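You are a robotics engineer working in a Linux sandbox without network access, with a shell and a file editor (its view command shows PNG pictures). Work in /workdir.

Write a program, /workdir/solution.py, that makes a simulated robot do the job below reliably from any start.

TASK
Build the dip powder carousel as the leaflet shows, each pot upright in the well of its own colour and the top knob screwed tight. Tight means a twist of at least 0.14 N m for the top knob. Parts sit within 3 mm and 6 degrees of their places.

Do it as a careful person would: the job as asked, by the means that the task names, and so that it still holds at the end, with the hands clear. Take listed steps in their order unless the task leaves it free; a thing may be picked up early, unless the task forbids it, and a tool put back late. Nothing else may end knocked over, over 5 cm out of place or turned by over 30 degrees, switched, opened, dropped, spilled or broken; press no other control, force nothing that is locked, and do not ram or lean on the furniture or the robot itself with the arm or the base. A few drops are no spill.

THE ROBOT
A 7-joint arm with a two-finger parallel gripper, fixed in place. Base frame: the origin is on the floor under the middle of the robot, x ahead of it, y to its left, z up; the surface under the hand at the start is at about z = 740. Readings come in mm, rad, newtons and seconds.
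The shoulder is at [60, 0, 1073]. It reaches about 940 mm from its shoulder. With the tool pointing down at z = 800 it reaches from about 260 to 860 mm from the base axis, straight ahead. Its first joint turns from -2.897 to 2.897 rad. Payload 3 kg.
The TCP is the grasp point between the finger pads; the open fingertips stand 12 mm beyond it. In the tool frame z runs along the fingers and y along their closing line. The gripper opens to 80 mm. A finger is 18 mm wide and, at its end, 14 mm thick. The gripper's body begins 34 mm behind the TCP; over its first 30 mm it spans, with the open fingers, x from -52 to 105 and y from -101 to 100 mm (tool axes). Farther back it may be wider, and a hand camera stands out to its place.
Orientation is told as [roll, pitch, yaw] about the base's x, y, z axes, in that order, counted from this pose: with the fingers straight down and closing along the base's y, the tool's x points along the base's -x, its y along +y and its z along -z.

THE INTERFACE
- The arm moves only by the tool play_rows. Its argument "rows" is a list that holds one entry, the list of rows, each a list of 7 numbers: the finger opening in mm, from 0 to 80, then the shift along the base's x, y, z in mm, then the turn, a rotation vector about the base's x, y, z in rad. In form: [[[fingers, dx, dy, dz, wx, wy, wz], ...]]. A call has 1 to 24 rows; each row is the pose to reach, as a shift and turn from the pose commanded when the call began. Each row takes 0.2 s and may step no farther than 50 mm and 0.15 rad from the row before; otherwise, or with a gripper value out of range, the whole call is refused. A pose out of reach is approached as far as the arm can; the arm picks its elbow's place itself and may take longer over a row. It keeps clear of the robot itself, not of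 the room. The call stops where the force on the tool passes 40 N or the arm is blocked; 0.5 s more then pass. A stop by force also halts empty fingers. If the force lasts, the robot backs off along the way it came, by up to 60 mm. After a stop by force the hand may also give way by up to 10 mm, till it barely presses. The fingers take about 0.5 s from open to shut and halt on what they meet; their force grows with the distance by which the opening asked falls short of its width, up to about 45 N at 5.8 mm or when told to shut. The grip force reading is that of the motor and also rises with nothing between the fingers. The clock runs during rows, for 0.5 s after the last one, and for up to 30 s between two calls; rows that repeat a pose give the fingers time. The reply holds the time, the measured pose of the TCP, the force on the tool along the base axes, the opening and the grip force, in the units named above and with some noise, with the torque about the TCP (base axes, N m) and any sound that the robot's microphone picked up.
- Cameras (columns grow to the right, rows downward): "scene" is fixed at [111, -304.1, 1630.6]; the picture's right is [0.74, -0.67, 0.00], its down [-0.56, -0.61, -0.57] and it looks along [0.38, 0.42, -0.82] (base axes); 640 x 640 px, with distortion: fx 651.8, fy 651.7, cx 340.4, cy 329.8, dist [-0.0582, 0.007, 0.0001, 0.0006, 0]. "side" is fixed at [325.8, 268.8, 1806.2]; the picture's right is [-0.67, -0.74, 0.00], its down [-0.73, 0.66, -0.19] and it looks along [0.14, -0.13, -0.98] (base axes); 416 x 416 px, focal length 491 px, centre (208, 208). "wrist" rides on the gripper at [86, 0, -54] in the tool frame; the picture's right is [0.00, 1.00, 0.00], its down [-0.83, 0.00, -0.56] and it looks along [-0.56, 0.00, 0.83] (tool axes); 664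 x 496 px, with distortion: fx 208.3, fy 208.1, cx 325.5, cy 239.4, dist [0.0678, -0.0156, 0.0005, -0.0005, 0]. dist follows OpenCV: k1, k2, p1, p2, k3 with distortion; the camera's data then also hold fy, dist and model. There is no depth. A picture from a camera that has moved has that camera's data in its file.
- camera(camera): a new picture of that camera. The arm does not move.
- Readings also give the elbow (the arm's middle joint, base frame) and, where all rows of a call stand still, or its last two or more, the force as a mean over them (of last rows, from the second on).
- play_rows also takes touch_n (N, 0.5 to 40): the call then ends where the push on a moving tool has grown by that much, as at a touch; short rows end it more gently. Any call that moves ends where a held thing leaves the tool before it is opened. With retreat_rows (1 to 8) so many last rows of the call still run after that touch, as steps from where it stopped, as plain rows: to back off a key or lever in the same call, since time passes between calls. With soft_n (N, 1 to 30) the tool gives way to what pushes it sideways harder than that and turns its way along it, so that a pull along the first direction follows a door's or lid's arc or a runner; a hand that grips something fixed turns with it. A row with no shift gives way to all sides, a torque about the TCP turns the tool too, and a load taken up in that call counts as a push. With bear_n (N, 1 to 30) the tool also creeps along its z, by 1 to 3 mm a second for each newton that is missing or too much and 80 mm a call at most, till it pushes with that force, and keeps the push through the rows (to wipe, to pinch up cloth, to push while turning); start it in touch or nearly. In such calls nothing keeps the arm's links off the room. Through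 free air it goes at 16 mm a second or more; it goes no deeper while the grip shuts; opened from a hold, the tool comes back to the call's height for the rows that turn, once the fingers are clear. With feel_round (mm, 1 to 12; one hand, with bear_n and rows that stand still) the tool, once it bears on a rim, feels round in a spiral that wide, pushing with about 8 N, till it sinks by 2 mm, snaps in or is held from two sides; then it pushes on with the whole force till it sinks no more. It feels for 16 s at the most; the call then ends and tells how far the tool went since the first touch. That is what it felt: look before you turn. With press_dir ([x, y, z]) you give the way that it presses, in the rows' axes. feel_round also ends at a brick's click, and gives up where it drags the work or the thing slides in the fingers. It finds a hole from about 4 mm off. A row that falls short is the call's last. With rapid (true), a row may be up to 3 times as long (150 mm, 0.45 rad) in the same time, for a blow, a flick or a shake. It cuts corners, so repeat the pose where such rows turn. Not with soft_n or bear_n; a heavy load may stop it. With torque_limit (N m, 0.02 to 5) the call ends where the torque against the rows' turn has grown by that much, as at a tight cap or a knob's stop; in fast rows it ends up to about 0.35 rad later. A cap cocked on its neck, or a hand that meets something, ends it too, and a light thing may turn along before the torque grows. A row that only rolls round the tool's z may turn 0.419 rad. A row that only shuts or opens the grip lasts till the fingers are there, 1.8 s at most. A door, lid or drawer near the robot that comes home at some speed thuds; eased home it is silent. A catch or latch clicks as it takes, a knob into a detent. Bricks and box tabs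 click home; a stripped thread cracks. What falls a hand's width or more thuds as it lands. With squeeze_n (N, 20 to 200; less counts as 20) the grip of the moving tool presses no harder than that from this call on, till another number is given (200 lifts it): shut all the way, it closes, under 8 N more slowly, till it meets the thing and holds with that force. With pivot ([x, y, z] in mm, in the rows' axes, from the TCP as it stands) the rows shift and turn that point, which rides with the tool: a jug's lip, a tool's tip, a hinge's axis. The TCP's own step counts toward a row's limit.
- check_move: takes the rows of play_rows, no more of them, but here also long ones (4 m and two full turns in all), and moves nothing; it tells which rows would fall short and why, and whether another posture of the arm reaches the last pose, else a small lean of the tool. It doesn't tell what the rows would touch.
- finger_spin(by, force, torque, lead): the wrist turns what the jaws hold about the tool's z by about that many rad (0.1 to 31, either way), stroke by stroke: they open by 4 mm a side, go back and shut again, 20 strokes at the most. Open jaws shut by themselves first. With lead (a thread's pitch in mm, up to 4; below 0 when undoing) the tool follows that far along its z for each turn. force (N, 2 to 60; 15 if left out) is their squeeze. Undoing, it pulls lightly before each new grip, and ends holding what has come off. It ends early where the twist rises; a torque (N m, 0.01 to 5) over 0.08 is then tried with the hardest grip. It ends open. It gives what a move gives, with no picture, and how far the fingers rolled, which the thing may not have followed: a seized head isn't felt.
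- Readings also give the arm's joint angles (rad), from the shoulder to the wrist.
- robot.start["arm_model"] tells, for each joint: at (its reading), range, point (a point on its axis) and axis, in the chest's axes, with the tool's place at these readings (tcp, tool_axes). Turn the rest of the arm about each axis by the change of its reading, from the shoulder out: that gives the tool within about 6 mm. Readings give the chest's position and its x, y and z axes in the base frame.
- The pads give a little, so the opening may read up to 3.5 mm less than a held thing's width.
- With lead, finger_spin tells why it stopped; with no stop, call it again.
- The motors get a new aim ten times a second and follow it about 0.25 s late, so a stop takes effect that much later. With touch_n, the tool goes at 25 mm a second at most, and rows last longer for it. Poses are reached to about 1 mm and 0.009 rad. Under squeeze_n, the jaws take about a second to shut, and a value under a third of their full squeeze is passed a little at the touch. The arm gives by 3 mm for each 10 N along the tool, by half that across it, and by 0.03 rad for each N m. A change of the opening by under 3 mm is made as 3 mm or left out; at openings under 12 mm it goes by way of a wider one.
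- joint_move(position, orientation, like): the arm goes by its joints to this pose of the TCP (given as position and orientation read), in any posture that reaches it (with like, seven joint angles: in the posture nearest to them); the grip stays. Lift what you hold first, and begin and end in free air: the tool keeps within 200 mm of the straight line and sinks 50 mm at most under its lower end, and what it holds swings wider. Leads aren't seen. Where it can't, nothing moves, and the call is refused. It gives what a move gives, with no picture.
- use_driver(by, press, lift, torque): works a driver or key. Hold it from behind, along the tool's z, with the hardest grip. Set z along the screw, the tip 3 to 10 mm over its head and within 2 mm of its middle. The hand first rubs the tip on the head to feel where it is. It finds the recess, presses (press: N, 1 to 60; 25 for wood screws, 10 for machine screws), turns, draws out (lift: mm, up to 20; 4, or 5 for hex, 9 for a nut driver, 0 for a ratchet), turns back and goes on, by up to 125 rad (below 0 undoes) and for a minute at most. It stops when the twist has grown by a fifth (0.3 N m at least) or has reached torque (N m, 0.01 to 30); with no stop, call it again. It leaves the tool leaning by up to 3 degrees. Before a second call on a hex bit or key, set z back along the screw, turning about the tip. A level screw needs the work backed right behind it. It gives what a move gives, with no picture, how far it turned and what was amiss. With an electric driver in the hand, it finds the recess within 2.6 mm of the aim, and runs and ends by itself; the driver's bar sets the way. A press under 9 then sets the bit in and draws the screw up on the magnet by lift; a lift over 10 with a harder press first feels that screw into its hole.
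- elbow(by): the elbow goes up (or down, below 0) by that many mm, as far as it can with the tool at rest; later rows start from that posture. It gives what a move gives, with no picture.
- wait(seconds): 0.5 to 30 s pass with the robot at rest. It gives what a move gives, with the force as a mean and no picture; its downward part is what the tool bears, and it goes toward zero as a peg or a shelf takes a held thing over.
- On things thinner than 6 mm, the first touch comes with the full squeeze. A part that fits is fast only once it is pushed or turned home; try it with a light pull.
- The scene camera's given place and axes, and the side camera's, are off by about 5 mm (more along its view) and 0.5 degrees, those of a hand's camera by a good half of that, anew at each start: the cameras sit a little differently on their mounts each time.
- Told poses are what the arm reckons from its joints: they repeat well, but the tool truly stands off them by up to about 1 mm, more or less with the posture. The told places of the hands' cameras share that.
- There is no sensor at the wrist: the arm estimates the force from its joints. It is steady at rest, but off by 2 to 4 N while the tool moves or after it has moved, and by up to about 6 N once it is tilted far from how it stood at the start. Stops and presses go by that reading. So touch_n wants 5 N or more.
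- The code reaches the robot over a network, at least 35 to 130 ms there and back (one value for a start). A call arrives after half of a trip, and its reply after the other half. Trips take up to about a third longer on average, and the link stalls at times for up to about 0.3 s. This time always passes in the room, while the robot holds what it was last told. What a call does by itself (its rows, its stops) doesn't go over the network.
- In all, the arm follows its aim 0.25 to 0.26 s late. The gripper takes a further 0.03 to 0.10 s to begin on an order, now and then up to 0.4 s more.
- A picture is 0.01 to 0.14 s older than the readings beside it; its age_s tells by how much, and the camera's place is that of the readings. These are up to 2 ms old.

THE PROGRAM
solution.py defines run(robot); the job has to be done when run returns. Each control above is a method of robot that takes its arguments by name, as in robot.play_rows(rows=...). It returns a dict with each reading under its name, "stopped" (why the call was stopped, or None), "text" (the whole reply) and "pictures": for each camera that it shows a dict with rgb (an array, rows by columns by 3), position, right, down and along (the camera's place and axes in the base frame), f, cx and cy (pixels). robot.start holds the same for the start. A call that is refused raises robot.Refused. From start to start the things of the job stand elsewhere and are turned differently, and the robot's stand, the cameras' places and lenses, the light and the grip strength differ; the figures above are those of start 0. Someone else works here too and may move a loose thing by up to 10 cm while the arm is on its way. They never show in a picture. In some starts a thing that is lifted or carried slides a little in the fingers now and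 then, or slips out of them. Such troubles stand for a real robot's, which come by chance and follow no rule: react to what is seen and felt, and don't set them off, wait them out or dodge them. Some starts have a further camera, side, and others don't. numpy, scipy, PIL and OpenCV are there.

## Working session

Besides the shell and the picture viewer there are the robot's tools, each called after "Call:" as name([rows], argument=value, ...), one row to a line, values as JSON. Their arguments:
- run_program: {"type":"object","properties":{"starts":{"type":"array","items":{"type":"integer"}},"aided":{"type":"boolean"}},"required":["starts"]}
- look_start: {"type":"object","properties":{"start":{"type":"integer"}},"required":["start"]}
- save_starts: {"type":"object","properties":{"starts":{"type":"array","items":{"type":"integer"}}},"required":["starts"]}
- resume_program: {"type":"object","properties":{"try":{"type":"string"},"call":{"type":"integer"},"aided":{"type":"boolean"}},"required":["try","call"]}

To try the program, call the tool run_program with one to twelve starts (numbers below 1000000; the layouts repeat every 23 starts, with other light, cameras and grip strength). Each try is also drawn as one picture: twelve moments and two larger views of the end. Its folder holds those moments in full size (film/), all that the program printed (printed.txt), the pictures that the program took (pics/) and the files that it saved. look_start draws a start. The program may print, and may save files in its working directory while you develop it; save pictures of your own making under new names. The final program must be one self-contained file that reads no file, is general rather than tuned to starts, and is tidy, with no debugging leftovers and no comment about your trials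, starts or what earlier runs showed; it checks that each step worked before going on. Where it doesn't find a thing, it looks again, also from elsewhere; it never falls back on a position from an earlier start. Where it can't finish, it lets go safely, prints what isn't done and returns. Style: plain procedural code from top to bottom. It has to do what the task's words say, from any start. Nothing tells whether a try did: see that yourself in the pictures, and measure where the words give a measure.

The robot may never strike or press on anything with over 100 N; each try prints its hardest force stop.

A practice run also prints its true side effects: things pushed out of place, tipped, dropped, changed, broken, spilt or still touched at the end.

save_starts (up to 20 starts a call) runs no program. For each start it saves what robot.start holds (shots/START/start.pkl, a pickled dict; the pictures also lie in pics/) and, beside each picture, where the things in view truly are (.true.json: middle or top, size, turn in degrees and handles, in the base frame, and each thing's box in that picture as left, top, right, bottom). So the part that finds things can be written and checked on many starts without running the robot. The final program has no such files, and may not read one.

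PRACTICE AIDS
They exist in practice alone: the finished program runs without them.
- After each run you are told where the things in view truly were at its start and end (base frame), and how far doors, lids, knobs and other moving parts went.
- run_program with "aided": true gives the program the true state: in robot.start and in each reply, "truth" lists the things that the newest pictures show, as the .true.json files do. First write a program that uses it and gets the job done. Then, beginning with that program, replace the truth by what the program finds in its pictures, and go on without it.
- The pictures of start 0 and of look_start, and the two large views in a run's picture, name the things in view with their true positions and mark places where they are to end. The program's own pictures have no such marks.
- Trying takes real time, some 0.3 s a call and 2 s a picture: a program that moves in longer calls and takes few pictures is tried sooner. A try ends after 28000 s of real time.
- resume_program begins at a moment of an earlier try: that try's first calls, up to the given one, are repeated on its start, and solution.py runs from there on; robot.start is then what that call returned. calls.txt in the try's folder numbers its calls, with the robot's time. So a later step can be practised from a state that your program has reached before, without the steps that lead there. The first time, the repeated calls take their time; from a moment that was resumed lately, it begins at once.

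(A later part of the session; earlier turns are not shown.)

View /workdir/tmp/m0.png

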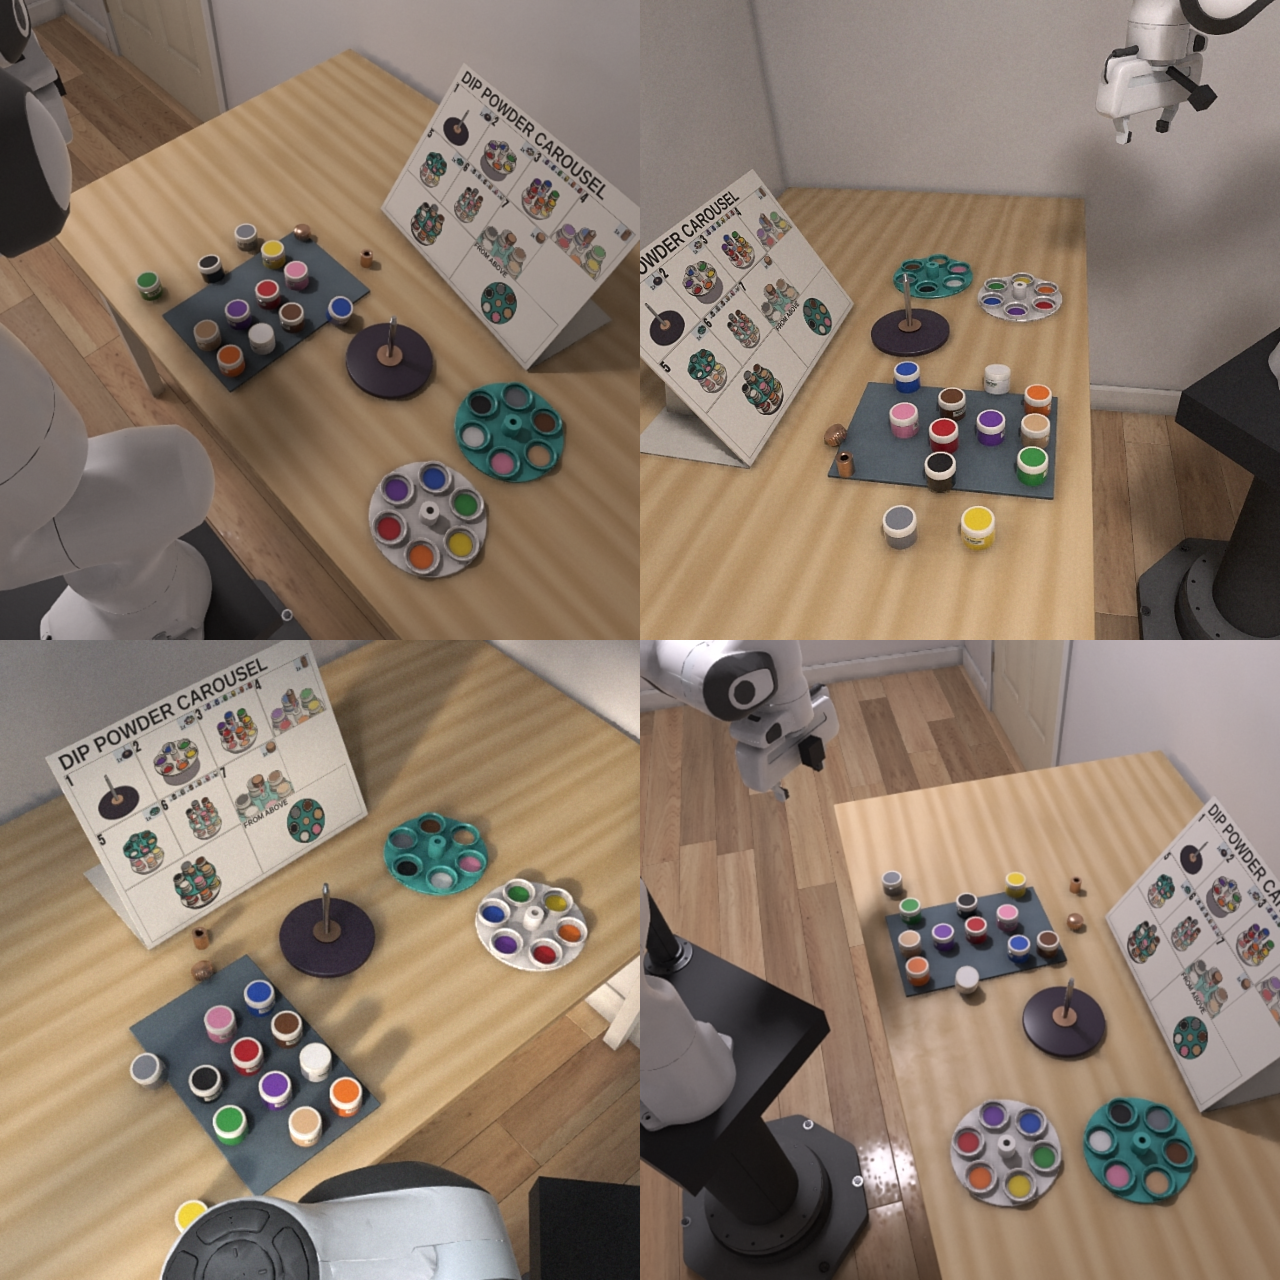

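View /workdir/tmp/m1.png

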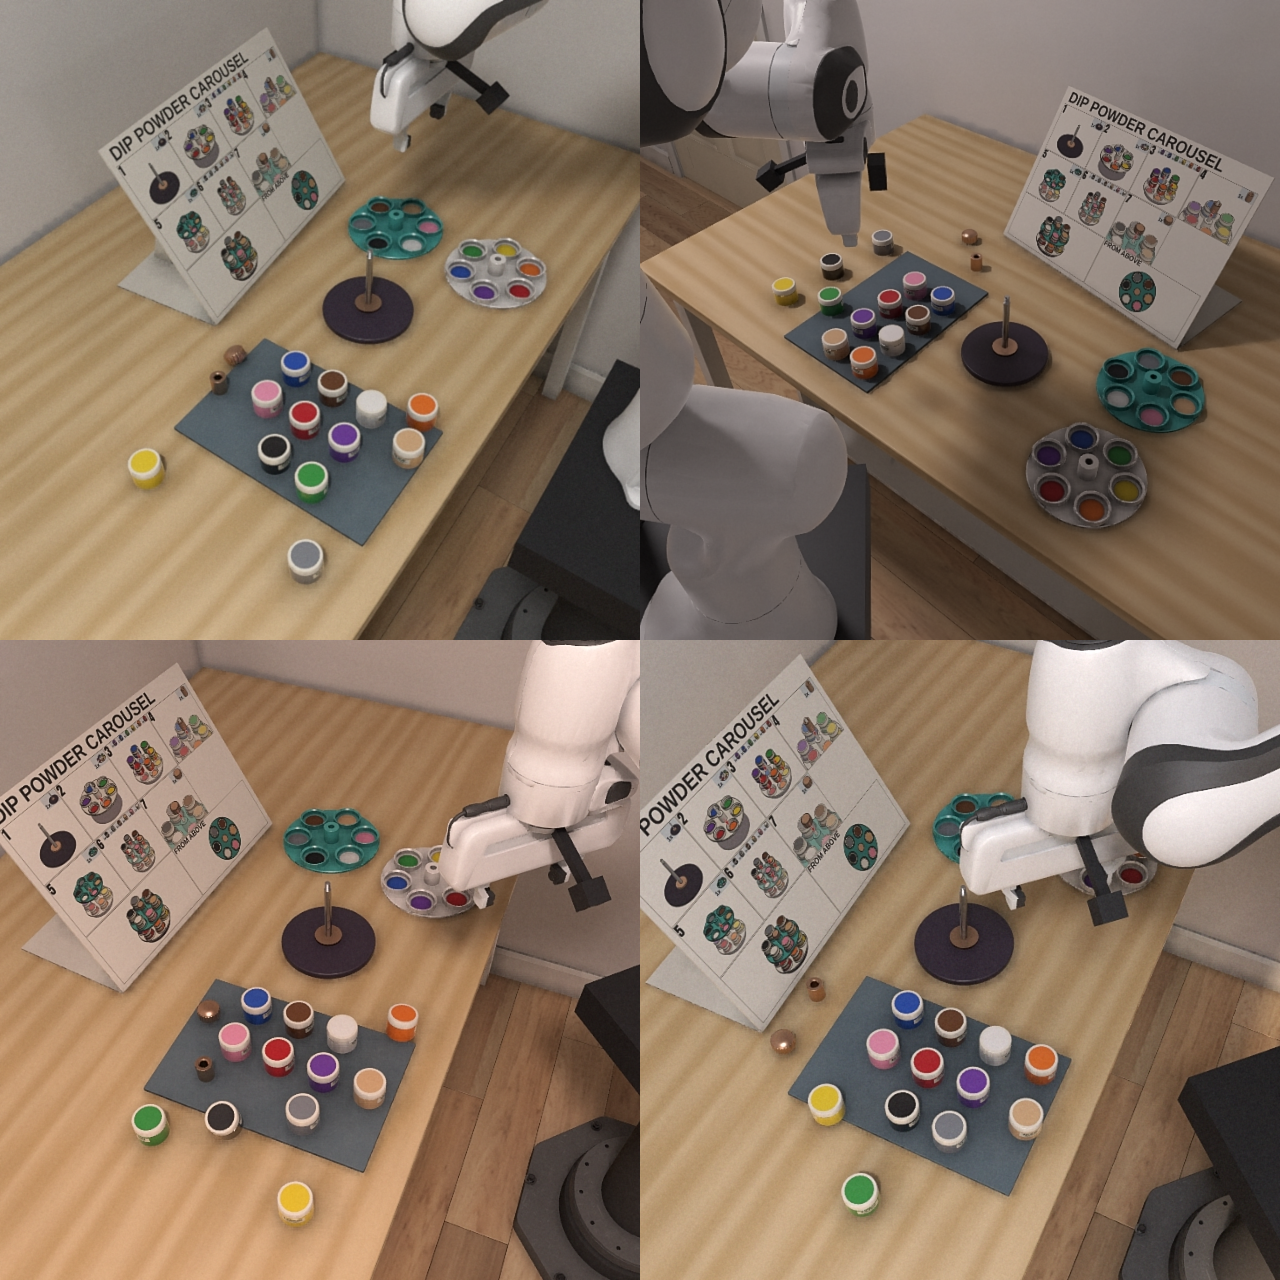

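View /workdir/tmp/m2.png

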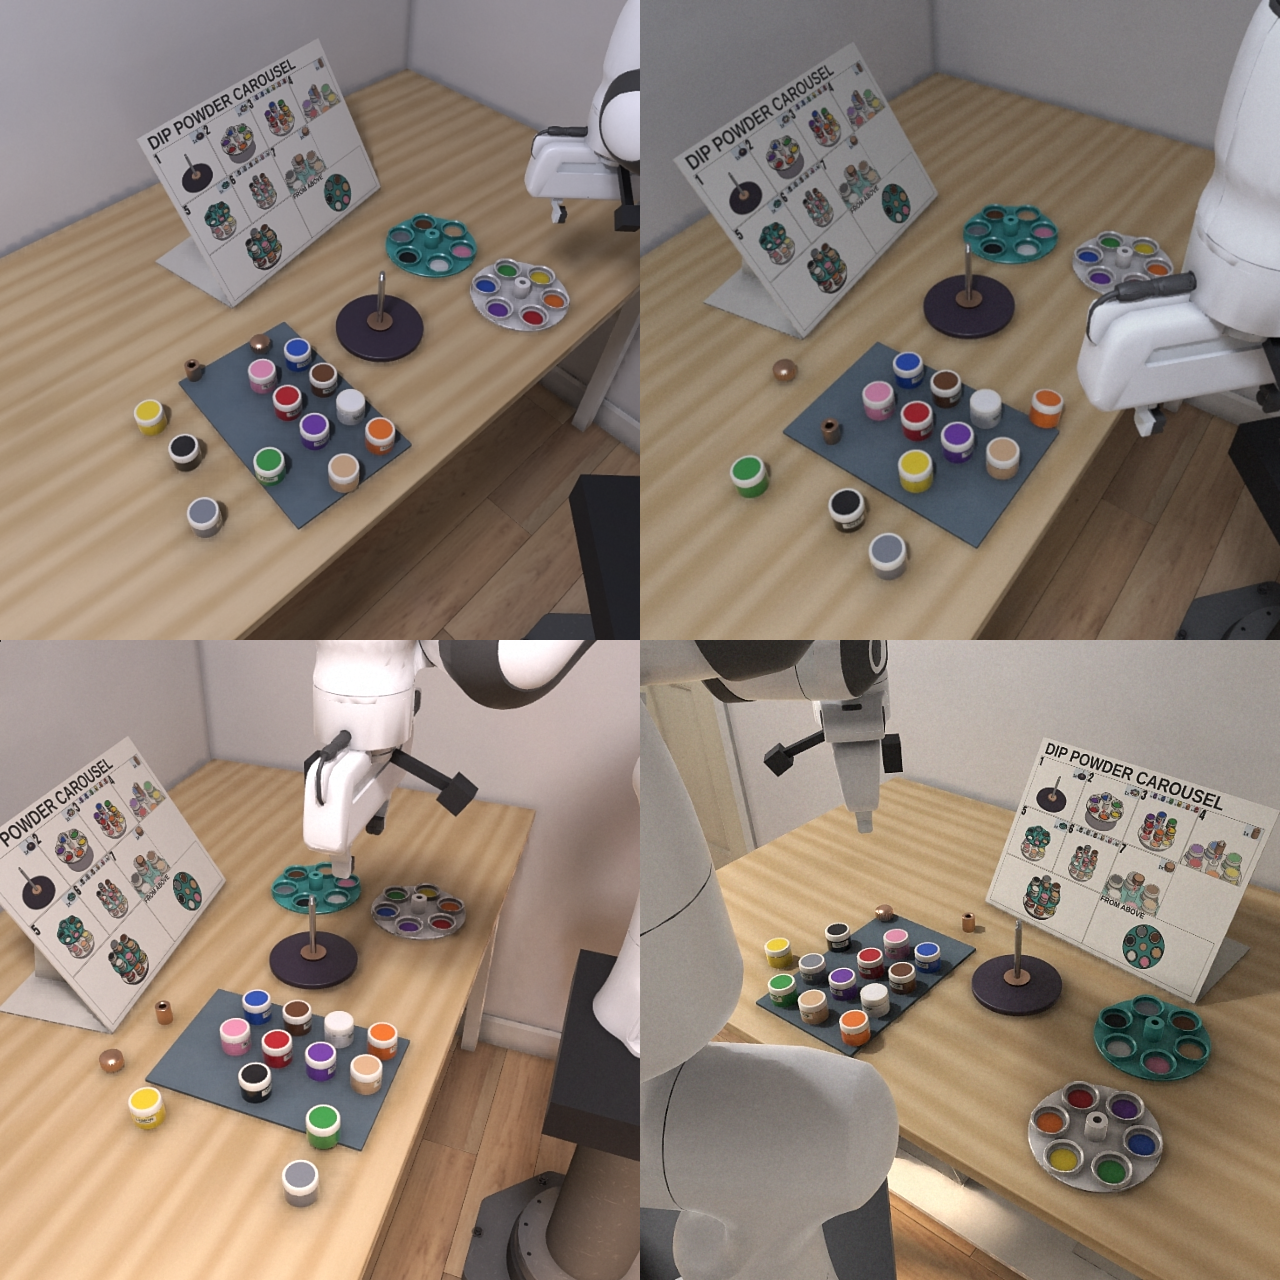

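```bash
cd /workdir; cat > lib0.py <<'E'
import numpy as np, pickle, time
from scipy.spatial.transform import Rotation as Rot
R0=np.diag([-1.,1.,-1.])
class A: pass
S=A()
def note(r):
    S.r=r; S.p=np.array(r['position'],float); S.R=Rot.from_euler('xyz',r['orientation'])
    return r
def init(robot):
    S.robot=robot; note(robot.start); S.cp=S.p.copy(); S.cR=S.R; S.g=80.; S.log=[]
def go(p,R=None,g=None,step=40,ang=0.13,hold=0,**kw):
    p=np.array(p,float); R=S.cR if R is None else R
    if g is not None: S.g=g
    w=(R*S.cR.inv()).as_rotvec(); d=p-S.cp
    n=max(1,int(np.ceil(max(np.linalg.norm(d)/step,np.linalg.norm(w)/ang))))
    fr=[(i+1)/n for i in range(n)]+[1.0]*hold
    done=0.
    while fr:
        part,fr=fr[:24],fr[24:]
        rows=[[S.g,*(d*(f-done)),*(w*(f-done))] for f in part]
        r=note(S.robot.play_rows(rows=[[list(map(float,x)) for x in rows]],**kw))
        done=part[-1]
        if r['stopped']:
            print('STOP',r['stopped']); S.cp=S.p.copy(); S.cR=S.R; return r
    S.cp=p; S.cR=R
    return r
def yaw(deg,pitch=0): return Rot.from_euler('xyz',[0,np.radians(pitch),np.radians(deg)])
def snap(tag,cam='wrist'):
    r=note(S.robot.camera(camera=cam))
    pickle.dump({k:v for k,v in r.items()},open(f'{tag}.pkl','wb'))
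    return r
E
cat lib0.py > solution.py; cat >> solution.py <<'E'
def run(robot):
    init(robot)
    r=go([560,110,1000],yaw(0,-20)); print(r['text'], list(r.get('pictures',{})), r.keys()); print(snap('leaf0')['text'])
    for i,(y) in enumerate([230,110,-10]):
        r=go([700,y,970],yaw(0,-20)); print(r['position'],r['orientation'],r['clock']); snap(f'leaf{i+1}')
    go([560,110,1000],yaw(0))
    go([535,54,900]); snap('foot')
    go([585,-155,900]); go([585,-155,830]); snap('teal')
    go([398,-166,830]); snap('white')
    go([398,-166,790]); snap('white2')
    go([398,-166,920]); go([440,280,920]);snap('pots'); snap('pots_scene','scene'); snap('pots_side','side')
    go([600,280,830]); snap('knob')
    go([464,275,830]); snap('red')
    r=go([464,275,1000]); print(r['text'])
E
```

```text
(no output)
```

Call:
run_program(starts=[0], aided=true)

```text
start 0: the program crashed; ended at 3 s after 2 calls; force stops 0; side effects: none; picture: runs/002_start0/film.png
truly, at the start (base frame, mm): carousel foot middle [535.0, 54.0, 802.0], turned -79.0 degrees; red powder pot middle [464.0, 275.0, 763.0], turned -90.0 degrees; orange powder pot middle [340.0, 211.0, 763.0], turned -90.0 degrees; yellow powder pot middle [526.0, 339.0, 763.0], turned -90.0 degrees; green powder pot middle [326.0, 430.0, 757.0], turned -1.0 degrees; blue powder pot middle [532.0, 171.0, 762.0], turned -1.0 degrees; purple powder pot middle [402.0, 275.0, 763.0], turned -90.0 degrees; white turntable middle [398.0, -166.0, 756.0], turned -85.0 degrees; white powder pot middle [402.0, 211.0, 763.0], turned -90.0 degrees; pink powder pot middle [526.0, 275.0, 763.0], turned -90.0 degrees; beige powder pot middle [340.0, 275.0, 763.0], turned -90.0 degrees; brown powder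 pot middle [464.0, 211.0, 763.0], turned -90.0 degrees; grey powder pot middle [518.0, 408.0, 757.0], turned -92.0 degrees; black powder pot middle [426.0, 387.0, 760.0], turned 148.0 degrees; teal turntable middle [585.0, -155.0, 756.0], turned -90.0 degrees; spacer sleeve middle [648.0, 229.0, 754.0], turned 51.0 degrees
truly, at the end (base frame, mm): carousel foot middle [535.0, 54.0, 802.0], turned -79.0 degrees; red powder pot middle [464.0, 275.0, 763.0], turned -90.0 degrees; orange powder pot middle [340.0, 211.0, 763.0], turned -90.0 degrees; yellow powder pot middle [526.0, 339.0, 763.0], turned -90.0 degrees; green powder pot middle [326.0, 430.0, 757.0], turned -1.0 degrees; blue powder pot middle [532.0, 171.0, 762.0], turned -1.0 degrees; purple powder pot middle [402.0, 275.0, 763.0], turned -90.0 degrees; white turntable middle [398.0, -166.0, 756.0], turned -85.0 degrees; white powder pot middle [402.0, 211.0, 763.0], turned -90.0 degrees; pink powder pot middle [526.0, 275.0, 763.0], turned -90.0 degrees; beige powder pot middle [340.0, 275.0, 763.0], turned -90.0 degrees; brown powder pot middle [464.0, 211.0, 763.0], turned -90.0 degrees; grey powder pot middle [518.0, 408.0, 757.0], turned -92.0 degrees; black powder pot middle [426.0, 387.0, 760.0], turned 148.0 degrees; teal turntable middle [585.0, -155.0, 756.0], turned -90.0 degrees; spacer sleeve middle [648.0, 229.0, 754.0], turned 51.0 degrees
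clock: 3.3
position: [560.1, 109.0, 1000.3]
orientation: [-0.002, -0.344, 0.0]
contact_force: [-0.1, 0.3, 1.0]
wrist_torque: [-0.05, 0.11, -0.05]
gripper_width: 79.9
grip_force: 0.0
joint angles: [0.707, -0.14, -0.503, 2.524, -0.335, 0.424, 0.48]
elbow: [107.0, -12.2, 1395.9]
joints allow a turn about the tool's z of: [1.571, -4.712]
chest position: [-0.1, -0.0, 1072.9]
chest axes: [[1.0, -0.0001, 0.0], [0.0001, 1.0, 0.0], [0.0, 0.0, 1.0]] [] dict_keys(['stopped', 'text', 'clock', 'position', 'orientation', 'contact_force', 'wrist_torque', 'gripper_width', 'grip_force', 'joint angles', 'elbow', "joints allow a turn about the tool's z of", 'chest position', 'chest axes', 'truth', 'pictures'])
Traceback (most recent call last):
  File "solution.py", line 34, in run
    r=go([560,110,1000],yaw(0,-20)); print(r['text'], list(r.get('pictures',{})), r.keys()); print(snap('leaf0')['text'])
                                                                                                   ~~~~^^^^^^^^^
  File "solution.py", line 29, in snap
    r=note(S.robot.camera(camera=cam))
  File "solution.py", line 7, in note
    S.r=r; S.p=np.array(r['position'],float); S.R=Rot.from_euler('xyz',r['orientation'])
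                        ~^^^^^^^^^^^^
KeyError: 'position'
```

```bash
cd /workdir; python3 - <<'E'
for f in ['lib0.py','solution.py']:
    s=open(f).read()
    s=s.replace("r=note(S.robot.camera(camera=cam))\n    pickle.dump({k:v for k,v in r.items()},","r=S.robot.camera(camera=cam)\n    pickle.dump({**S.r,**r},")
    open(f,'w').write(s)
E
```

```text
(no output)
```

Call:
run_program(starts=[0], aided=true)

```text
start 0: the program ran to its end; ended at 27 s after 28 calls; force stops 0; side effects: none; picture: runs/003_start0/film.png
truly, at the start (base frame, mm): carousel foot middle [535.0, 54.0, 802.0], turned -79.0 degrees; red powder pot middle [464.0, 275.0, 763.0], turned -90.0 degrees; orange powder pot middle [340.0, 211.0, 763.0], turned -90.0 degrees; yellow powder pot middle [526.0, 339.0, 763.0], turned -90.0 degrees; green powder pot middle [326.0, 430.0, 757.0], turned -1.0 degrees; blue powder pot middle [532.0, 171.0, 762.0], turned -1.0 degrees; purple powder pot middle [402.0, 275.0, 763.0], turned -90.0 degrees; white turntable middle [398.0, -166.0, 756.0], turned -85.0 degrees; white powder pot middle [402.0, 211.0, 763.0], turned -90.0 degrees; pink powder pot middle [526.0, 275.0, 763.0], turned -90.0 degrees; beige powder pot middle [340.0, 275.0, 763.0], turned -90.0 degrees; brown powder pot middle [464.0, 211.0, 763.0], turned -90.0 degrees; grey powder pot middle [518.0, 408.0, 757.0], turned -92.0 degrees; black powder pot middle [426.0, 387.0, 760.0], turned 148.0 degrees; teal turntable middle [585.0, -155.0, 756.0], turned -90.0 degrees; spacer sleeve middle [648.0, 229.0, 754.0], turned 51.0 degrees
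truly, at the end (base frame, mm): carousel foot middle [535.0, 54.0, 802.0], turned -79.0 degrees; red powder pot middle [464.0, 275.0, 763.0], turned -90.0 degrees; orange powder pot middle [340.0, 211.0, 763.0], turned -90.0 degrees; yellow powder pot middle [526.0, 339.0, 763.0], turned -90.0 degrees; green powder pot middle [326.0, 430.0, 757.0], turned -1.0 degrees; blue powder pot middle [532.0, 171.0, 762.0], turned -1.0 degrees; purple powder pot middle [402.0, 275.0, 763.0], turned -90.0 degrees; white turntable middle [398.0, -166.0, 756.0], turned -85.0 degrees; white powder pot middle [402.0, 211.0, 763.0], turned -90.0 degrees; pink powder pot middle [526.0, 275.0, 763.0], turned -90.0 degrees; beige powder pot middle [340.0, 275.0, 763.0], turned -90.0 degrees; brown powder pot middle [464.0, 211.0, 763.0], turned -90.0 degrees; grey powder pot middle [518.0, 408.0, 757.0], turned -92.0 degrees; black powder pot middle [426.0, 387.0, 760.0], turned 148.0 degrees; teal turntable middle [585.0, -155.0, 756.0], turned -90.0 degrees; spacer sleeve middle [648.0, 229.0, 754.0], turned 51.0 degrees
clock: 3.3
position: [560.1, 109.0, 1000.3]
orientation: [-0.002, -0.344, 0.0]
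contact_force: [-0.1, 0.3, 1.0]
wrist_torque: [-0.05, 0.11, -0.05]
gripper_width: 79.9
grip_force: 0.0
joint angles: [0.707, -0.14, -0.503, 2.524, -0.335, 0.424, 0.48]
elbow: [107.0, -12.2, 1395.9]
joints allow a turn about the tool's z of: [1.571, -4.712]
chest position: [-0.1, -0.0, 1072.9]
chest axes: [[1.0, -0.0001, 0.0], [0.0001, 1.0, 0.0], [0.0, 0.0, 1.0]] [] dict_keys(['stopped', 'text', 'clock', 'position', 'orientation', 'contact_force', 'wrist_torque', 'gripper_width', 'grip_force', 'joint angles', 'elbow', "joints allow a turn about the tool's z of", 'chest position', 'chest axes', 'truth', 'pictures'])
taken
[699.8, 230.3, 969.2] [-0.004, -0.34, 0.0] 5.0
[699.9, 110.1, 969.7] [0.0, -0.346, 0.001] 6.2
[700.2, -10.2, 969.8] [0.0, -0.344, 0.002] 7.4
clock: 27.4
position: [463.6, 275.2, 999.6]
orientation: [-0.002, 0.002, 0.0]
contact_force: [0.1, -0.9, -1.1]
wrist_torque: [0.13, 0.06, -0.07]
gripper_width: 79.9
grip_force: 0.2
joint angles: [0.668, -0.084, -0.068, 2.365, -0.009, 0.862, 0.604]
elbow: [107.1, 29.9, 1395.0]
joints allow a turn about the tool's z of: [1.396, -4.189]
chest position: [-0.1, -0.0, 1072.9]
chest axes: [[1.0, 0.0, 0.0], [0.0, 1.0, 0.0], [0.0, 0.0, 1.0]]
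```

```bash
cd /workdir; ls runs/003_start0 runs/003_start0/pics | head -70; head -c 1200 runs/003_start0/calls.txt; ls; python3 -c "
from PIL import Image
import pickle,glob
def L(t): 
    d=pickle.load(open(glob.glob(f'runs/003_start0/**/{t}.pkl',recursive=True)[0],'rb')); return Image.fromarray(list(d['pictures'].values())[0]['rgb'])
W=Image.new('RGB',(1328,992))
for i in range(4): W.paste(L(f'leaf{i}').rotate(180),((i%2)*664,(i//2)*496))
W.save('tmp/a.png')
"
```

```text
runs/003_start0:
calls.txt
film
film.png
foot.pkl
knob.pkl
leaf0.pkl
leaf1.pkl
leaf2.pkl
leaf3.pkl
pics
pots.pkl
pots_scene.pkl
pots_side.pkl
printed.txt
red.pkl
solution.py
teal.pkl
white.pkl
white2.pkl

runs/003_start0/pics:
000_scene.json
000_scene.png
000_side.json
000_side.png
000_wrist.json
000_wrist.png
002_wrist.json
002_wrist.png
004_wrist.json
004_wrist.png
007_wrist.json
007_wrist.png
009_wrist.json
009_wrist.png
013_wrist.json
013_wrist.png
016_wrist.json
016_wrist.png
018_wrist.json
018_wrist.png
021_wrist.json
021_wrist.png
025_wrist.json
025_wrist.png
026_scene.json
026_scene.png
027_side.json
027_side.png
029_wrist.json
029_wrist.png
031_wrist.json
031_wrist.png
1 3.3 s play_rows
2 3.4 s camera
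3 5.0 s play_rows
4 5.0 s camera
5 6.2 s play_rows
6 6.3 s camera
7 7.4 s play_rows
8 7.5 s camera
9 9.2 s play_rows
10 10.4 s play_rows
11 10.5 s camera
12 12.2 s play_rows
13 13.2 s play_rows
14 13.3 s camera
15 14.9 s play_rows
16 14.9 s camera
17 15.7 s play_rows
18 15.8 s camera
19 17.2 s play_rows
20 21.0 s play_rows
21 21.1 s camera
22 21.1 s camera
23 21.2 s camera
24 23.5 s play_rows
25 23.6 s camera
26 25.7 s play_rows
27 25.8 s camera
28 27.4 s play_rows
lib0.py
pics
runs
shots
solution.py
start0
tmp
```

View /workdir/tmp/a.png

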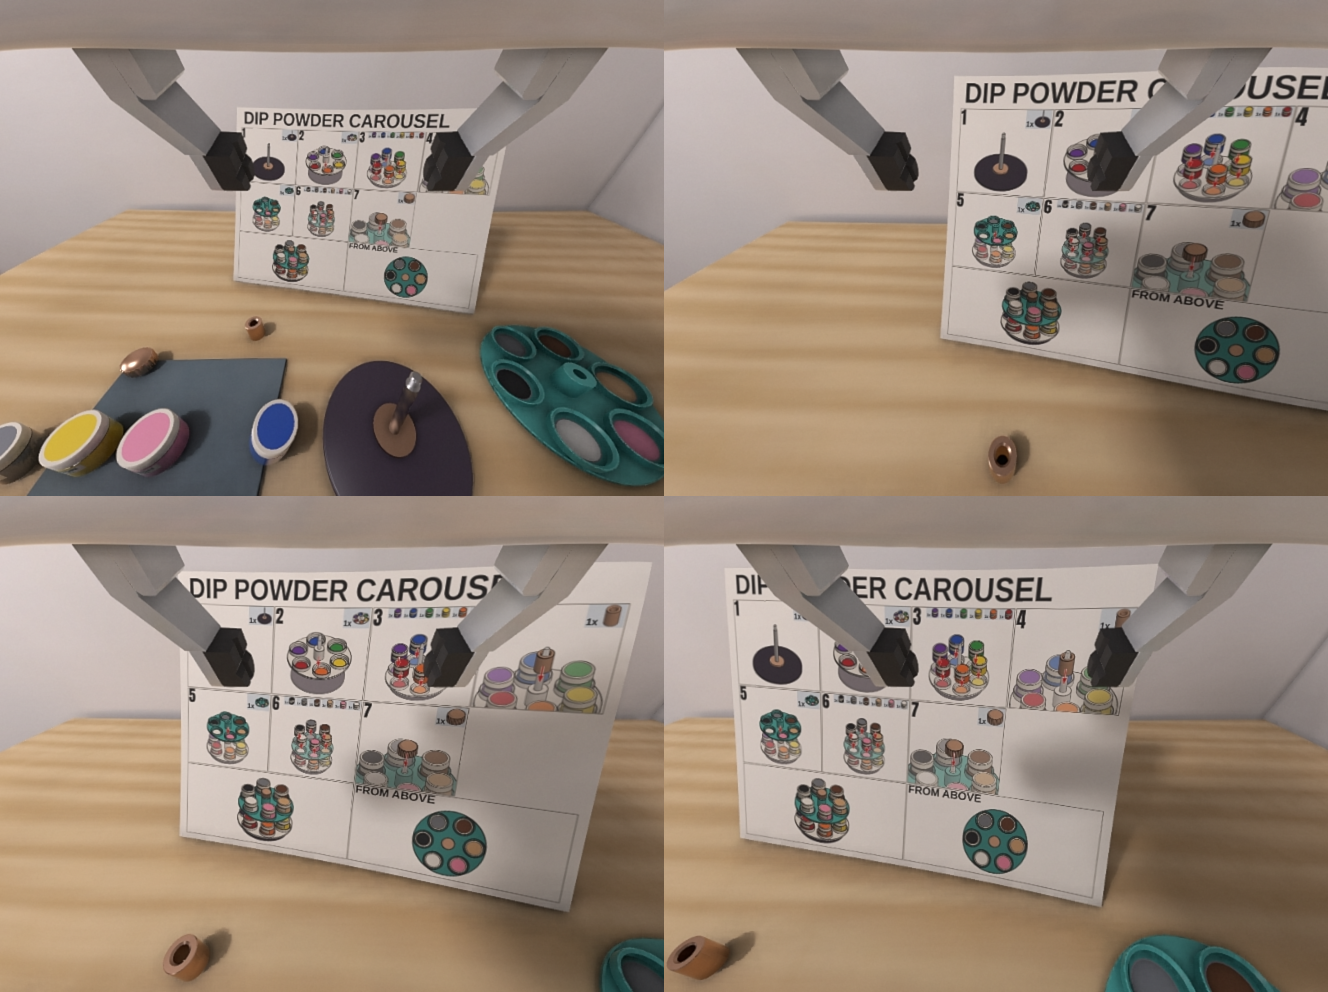

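```bash
cd /workdir; cat > tools.py <<'E'
from PIL import Image
import pickle,glob,numpy as np
def P(run,t):
    d=pickle.load(open(glob.glob(f'/workdir/runs/{run}*/{t}.pkl')[0],'rb')); return d,list(d['pictures'].values())[0]
def L(run,t): return Image.fromarray(P(run,t)[1]['rgb'])
def sheet(ims,cols,out='/workdir/tmp/a.png'):
    w=max(i.size[0] for i in ims);h=max(i.size[1] for i in ims)
    W=Image.new('RGB',(w*cols,h*((len(ims)+cols-1)//cols)))
    for i,im in enumerate(ims): W.paste(im,((i%cols)*w,(i//cols)*h))
    W.save(out)
E
python3 -c "
from tools import *
sheet([L('003',t) for t in ['foot','teal','white2','pots','knob','red']],2)
"
```

```text
(no output)
```

View /workdir/tmp/a.png

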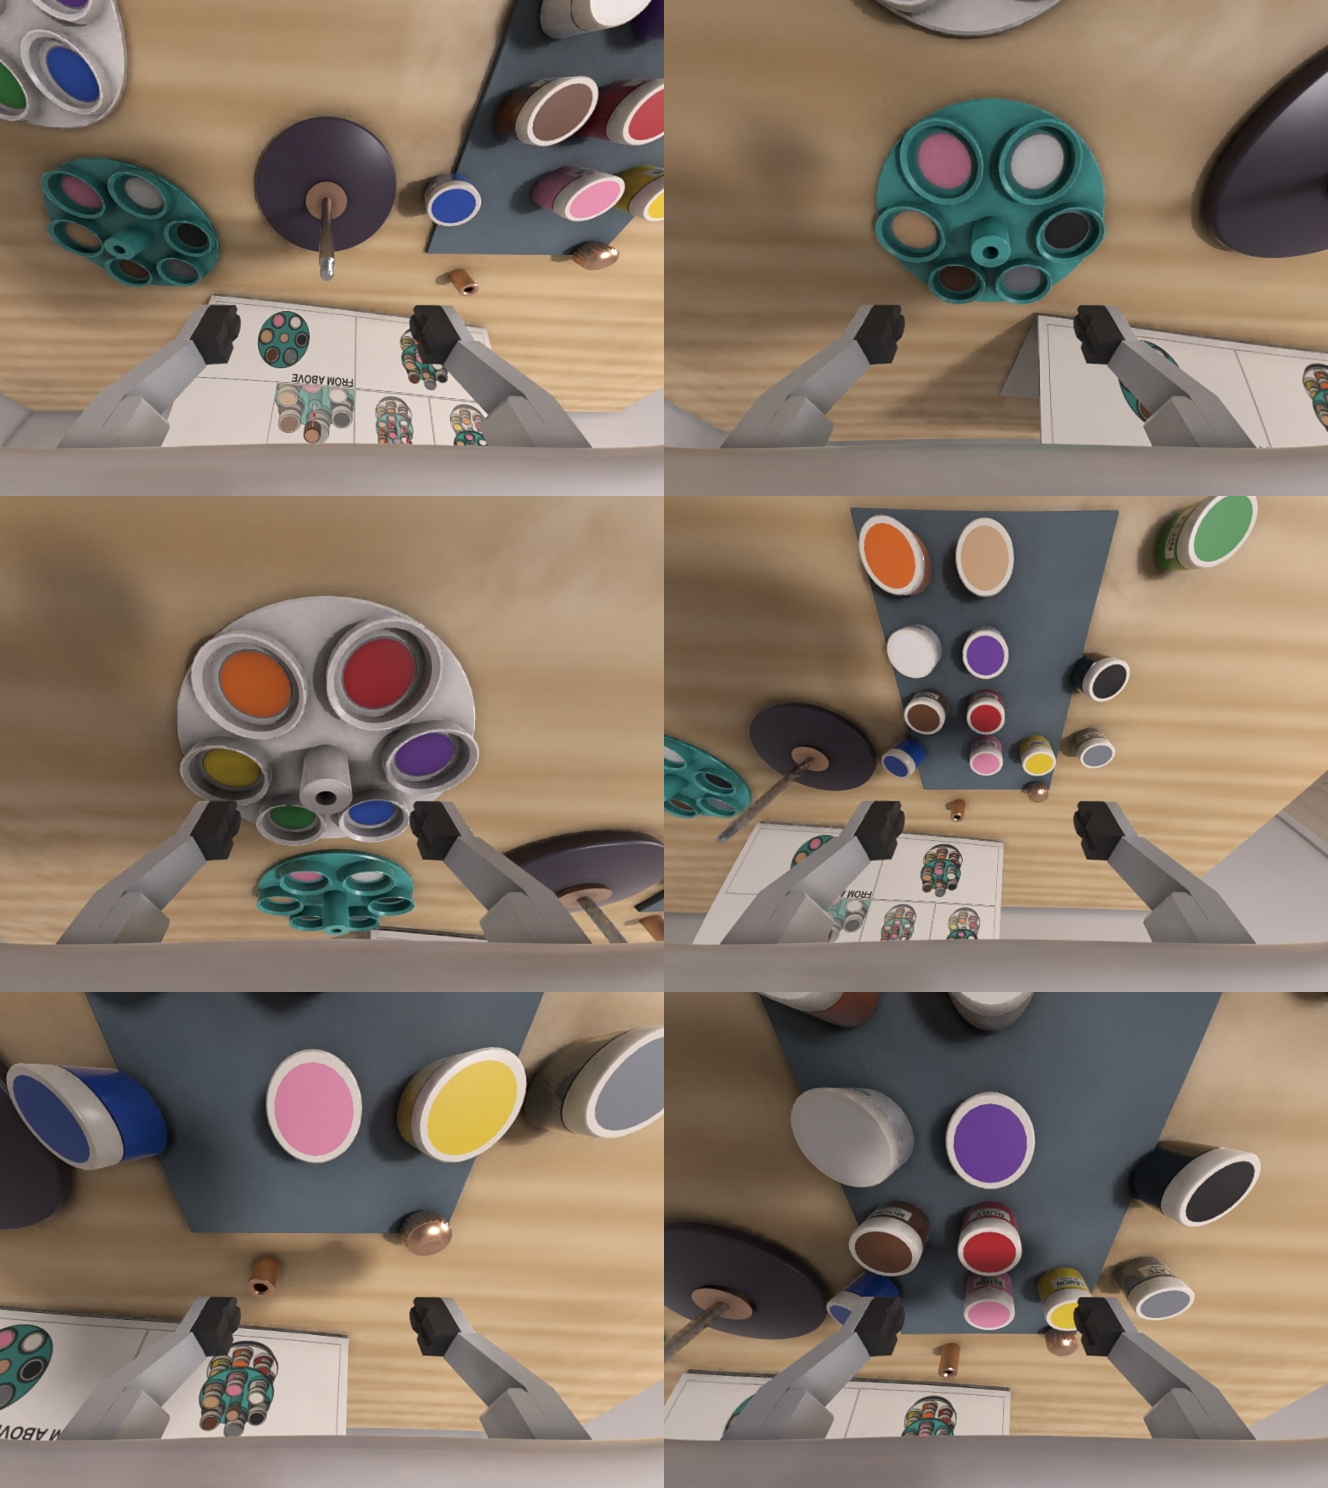

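```bash
cd /workdir; cat >> tools.py <<'E'
import cv2
class Cam:
    def __init__(s,p):
        s.pos=np.array(p['position'],float); s.R=np.array([p['right'],p['down'],p['along']],float)
        u,_,v=np.linalg.svd(s.R); s.R=u@v
        s.K=np.array([[p['f'],0,p['cx']],[0,p.get('fy',p['f']),p['cy']],[0,0,1.]]); s.d=np.array(p.get('dist',[0]*5),float); s.rgb=p['rgb']
    def proj(s,X):
        X=np.asarray(X,float); c=(X-s.pos)@s.R.T; x=c[...,0]/c[...,2]; y=c[...,1]/c[...,2]; r2=x*x+y*y
        k1,k2,p1,p2,k3=s.d; g=1+k1*r2+k2*r2*r2+k3*r2**3
        xd=x*g+2*p1*x*y+p2*(r2+2*x*x); yd=y*g+p1*(r2+2*y*y)+2*p2*x*y
        return np.stack([s.K[0,0]*xd+s.K[0,2],s.K[1,1]*yd+s.K[1,2]],-1)
    def ray(s,uv):
        uv=np.asarray(uv,float).reshape(-1,1,2)
        n=cv2.undistortPointsIter(uv,s.K,s.d,None,None,(3,50,1e-9)).reshape(-1,2)
        d=np.c_[n,np.ones(len(n))]@s.R; return d/np.linalg.norm(d,axis=1)[:,None]
    def onz(s,uv,z):
        d=s.ray(uv); return s.pos+d*((z-s.pos[2])/d[:,2])[:,None]
    def plane(s,o,ex,ey,w,h,res):
        a=(np.arange(int(w/res))+.5)*res-w/2; b=(np.arange(int(h/res))+.5)*res-h/2
        X=np.array(o,float)+a[None,:,None]*np.array(ex,float)+b[:,None,None]*np.array(ey,float)
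        uv=s.proj(X).astype(np.float32)
        return cv2.remap(s.rgb,uv[...,0],uv[...,1],cv2.INTER_CUBIC)
def tri(cs,uvs):
    A=np.zeros((3,3));b=np.zeros(3)
    for c,uv in zip(cs,uvs):
        d=c.ray(uv)[0]; M=np.eye(3)-np.outer(d,d); A+=M; b+=M@c.pos
    return np.linalg.solve(A,b)
def C(run,t): return Cam(P(run,t)[1])
E
python3 -c "
from tools import *
a,b=C('003','leaf2'),C('003','leaf3')
f=lambda u,v:(663-u,495-v)
print(tri([a,b],[f(180,836-496),f(740-664,837-496)]),tri([a,b],[f(570,911-496),f(1103-664,907-496)]),tri([a,b],[f(651,563-496),f(1156-664,566-496)]),tri([a,b],[f(178,572-496),f(725-664,570-496)]))
k=C('003','knob'); r=C('003','pots'); print(tri([k,r],[(426,1234-992),(1038-664,792-496)]))
f=C('003','foot');print(tri([f,r],[(327,270),(724-664,836-496)]))
"
```

```text
[754.74000888 305.20660299 751.1591386 ] [ 680.92148564 -107.74850924  747.91508586] [ 824.43598448 -130.30815776 1007.96323631] [ 902.0034822   280.46636323 1008.49840762]
[598.59855611 351.67652749 763.29683472]
[530.29376085  54.71730045 865.66876853]
```

```bash
cd /workdir; cat lib0.py > solution.py; cat >> solution.py <<'E'
def campose(target,dist,yw,pitch):
    R=yaw(yw,pitch); M=R.as_matrix()@R0
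    along=M@np.array([-.56,0,.83]); c=np.array(target)-dist*along
    return c-M@np.array([86,0,-54.]),R
def run(robot):
    init(robot)
    go([560,110,1000],yaw(-10,-10))
    o=np.array([718,99,749.]); ex=np.array([-.176,-.984,0]); ey=np.array([.49,-.088,.867])
    for i,(a,b) in enumerate([(-110,205),(90,205),(-110,110),(90,110)]):
        p,R=campose(o+a*ex+(b+15)*ey,165,-10,5); go(p,R); snap(f'leaf{i}')
    go([500,110,1000],yaw(0))
    for i,(yw,pt,d) in enumerate([(0,-30,140),(0,0,120),(40,-25,135)]):
        p,R=campose([535,54,872],d,yw,pt); go(p,R); snap(f'post{i}')
    go([500,110,960],yaw(0,0))
    go([500,54,930],yaw(0,-30)); go([470,54,800],yaw(0,-30)); snap('footside')
    go([470,54,930],yaw(0,0))
    go([598,352,930]); go([598,352,800]); snap('knob0')
    go([660,352,790]); snap('knob1')
    go([660,352,830],yaw(-80)); go([598,352,792]); snap('knob2')
    go([598,352,830]); go([648,229,830],yaw(0)); go([648,229,775]); snap('sleeve0'); go([690,229,785]); snap('sleeve1')
    go([690,229,940]); go([398,-166,940]); go([398,-166,785]); snap('white0'); go([440,-166,790]); snap('white1'); go([398,-166,790],yaw(90)); snap('white2')
    go([398,-166,830],yaw(0,-30)); go([360,-166,785],yaw(0,-30)); snap('white3')
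    go([398,-166,940],yaw(0)); go([326,430,940]); go([326,430,790]); snap('pot0'); go([326,430,770],yaw(0,-30)); snap('pot1')
    go([326,430,940],yaw(0))
E
```

```text
(no output)
```

Call:
run_program(starts=[0])

```text
start 0: the program ran to its end; ended at 67 s after 53 calls; force stops 0; side effects: none; picture: runs/004_start0/film.png
truly, at the start (base frame, mm): carousel foot middle [535.0, 54.0, 802.0], turned -79.0 degrees; red powder pot middle [464.0, 275.0, 763.0], turned -90.0 degrees; orange powder pot middle [340.0, 211.0, 763.0], turned -90.0 degrees; yellow powder pot middle [526.0, 339.0, 763.0], turned -90.0 degrees; green powder pot middle [326.0, 430.0, 757.0], turned -1.0 degrees; blue powder pot middle [532.0, 171.0, 762.0], turned -1.0 degrees; purple powder pot middle [402.0, 275.0, 763.0], turned -90.0 degrees; white turntable middle [398.0, -166.0, 756.0], turned -85.0 degrees; white powder pot middle [402.0, 211.0, 763.0], turned -90.0 degrees; pink powder pot middle [526.0, 275.0, 763.0], turned -90.0 degrees; beige powder pot middle [340.0, 275.0, 763.0], turned -90.0 degrees; brown powder pot middle [464.0, 211.0, 763.0], turned -90.0 degrees; grey powder pot middle [518.0, 408.0, 757.0], turned -92.0 degrees; black powder pot middle [426.0, 387.0, 760.0], turned 148.0 degrees; teal turntable middle [585.0, -155.0, 756.0], turned -90.0 degrees; spacer sleeve middle [648.0, 229.0, 754.0], turned 51.0 degrees
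truly, at the end (base frame, mm): carousel foot middle [619.0, 52.0, 802.0], turned -81.0 degrees; red powder pot middle [464.0, 275.0, 763.0], turned -90.0 degrees; orange powder pot middle [340.0, 211.0, 763.0], turned -90.0 degrees; yellow powder pot middle [526.0, 339.0, 763.0], turned -90.0 degrees; green powder pot middle [326.0, 430.0, 757.0], turned -1.0 degrees; blue powder pot middle [532.0, 171.0, 762.0], turned -1.0 degrees; purple powder pot middle [402.0, 275.0, 763.0], turned -90.0 degrees; white turntable middle [398.0, -166.0, 756.0], turned -85.0 degrees; white powder pot middle [402.0, 211.0, 763.0], turned -90.0 degrees; pink powder pot middle [526.0, 275.0, 763.0], turned -90.0 degrees; beige powder pot middle [340.0, 275.0, 763.0], turned -90.0 degrees; brown powder pot middle [464.0, 211.0, 763.0], turned -90.0 degrees; grey powder pot middle [518.0, 408.0, 757.0], turned -92.0 degrees; black powder pot middle [426.0, 387.0, 760.0], turned 148.0 degrees; teal turntable middle [585.0, -155.0, 756.0], turned -90.0 degrees; spacer sleeve middle [648.0, 229.0, 754.0], turned 51.0 degrees
```

```bash
cd /workdir; python3 -c "
from tools import *
sheet([L('004',t) for t in ['post0','post1','post2','footside']],2)
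for t in ['post0','post1','post2','footside']: d=P('004',t)[0]; print(t,d['position'],d['clock'],d['contact_force'])
sheet([L('004',f'leaf{i}').rotate(180).crop((110,130,560,440)).resize((900,620),Image.LANCZOS) for i in range(4)],2,'tmp/b.png')
"
```

```text
post0 [481.3, 46.5, 927.0] 17.0 [0.5, -1.0, 0.1]
post1 [524.4, 45.8, 914.6] 18.7 [-0.9, 0.5, 0.4]
post2 [494.1, 36.7, 927.0] 20.7 [-0.9, 0.1, 0.6]
footside [440.6, 46.5, 797.3] 26.0 [0.1, 0.6, 0.5]
```

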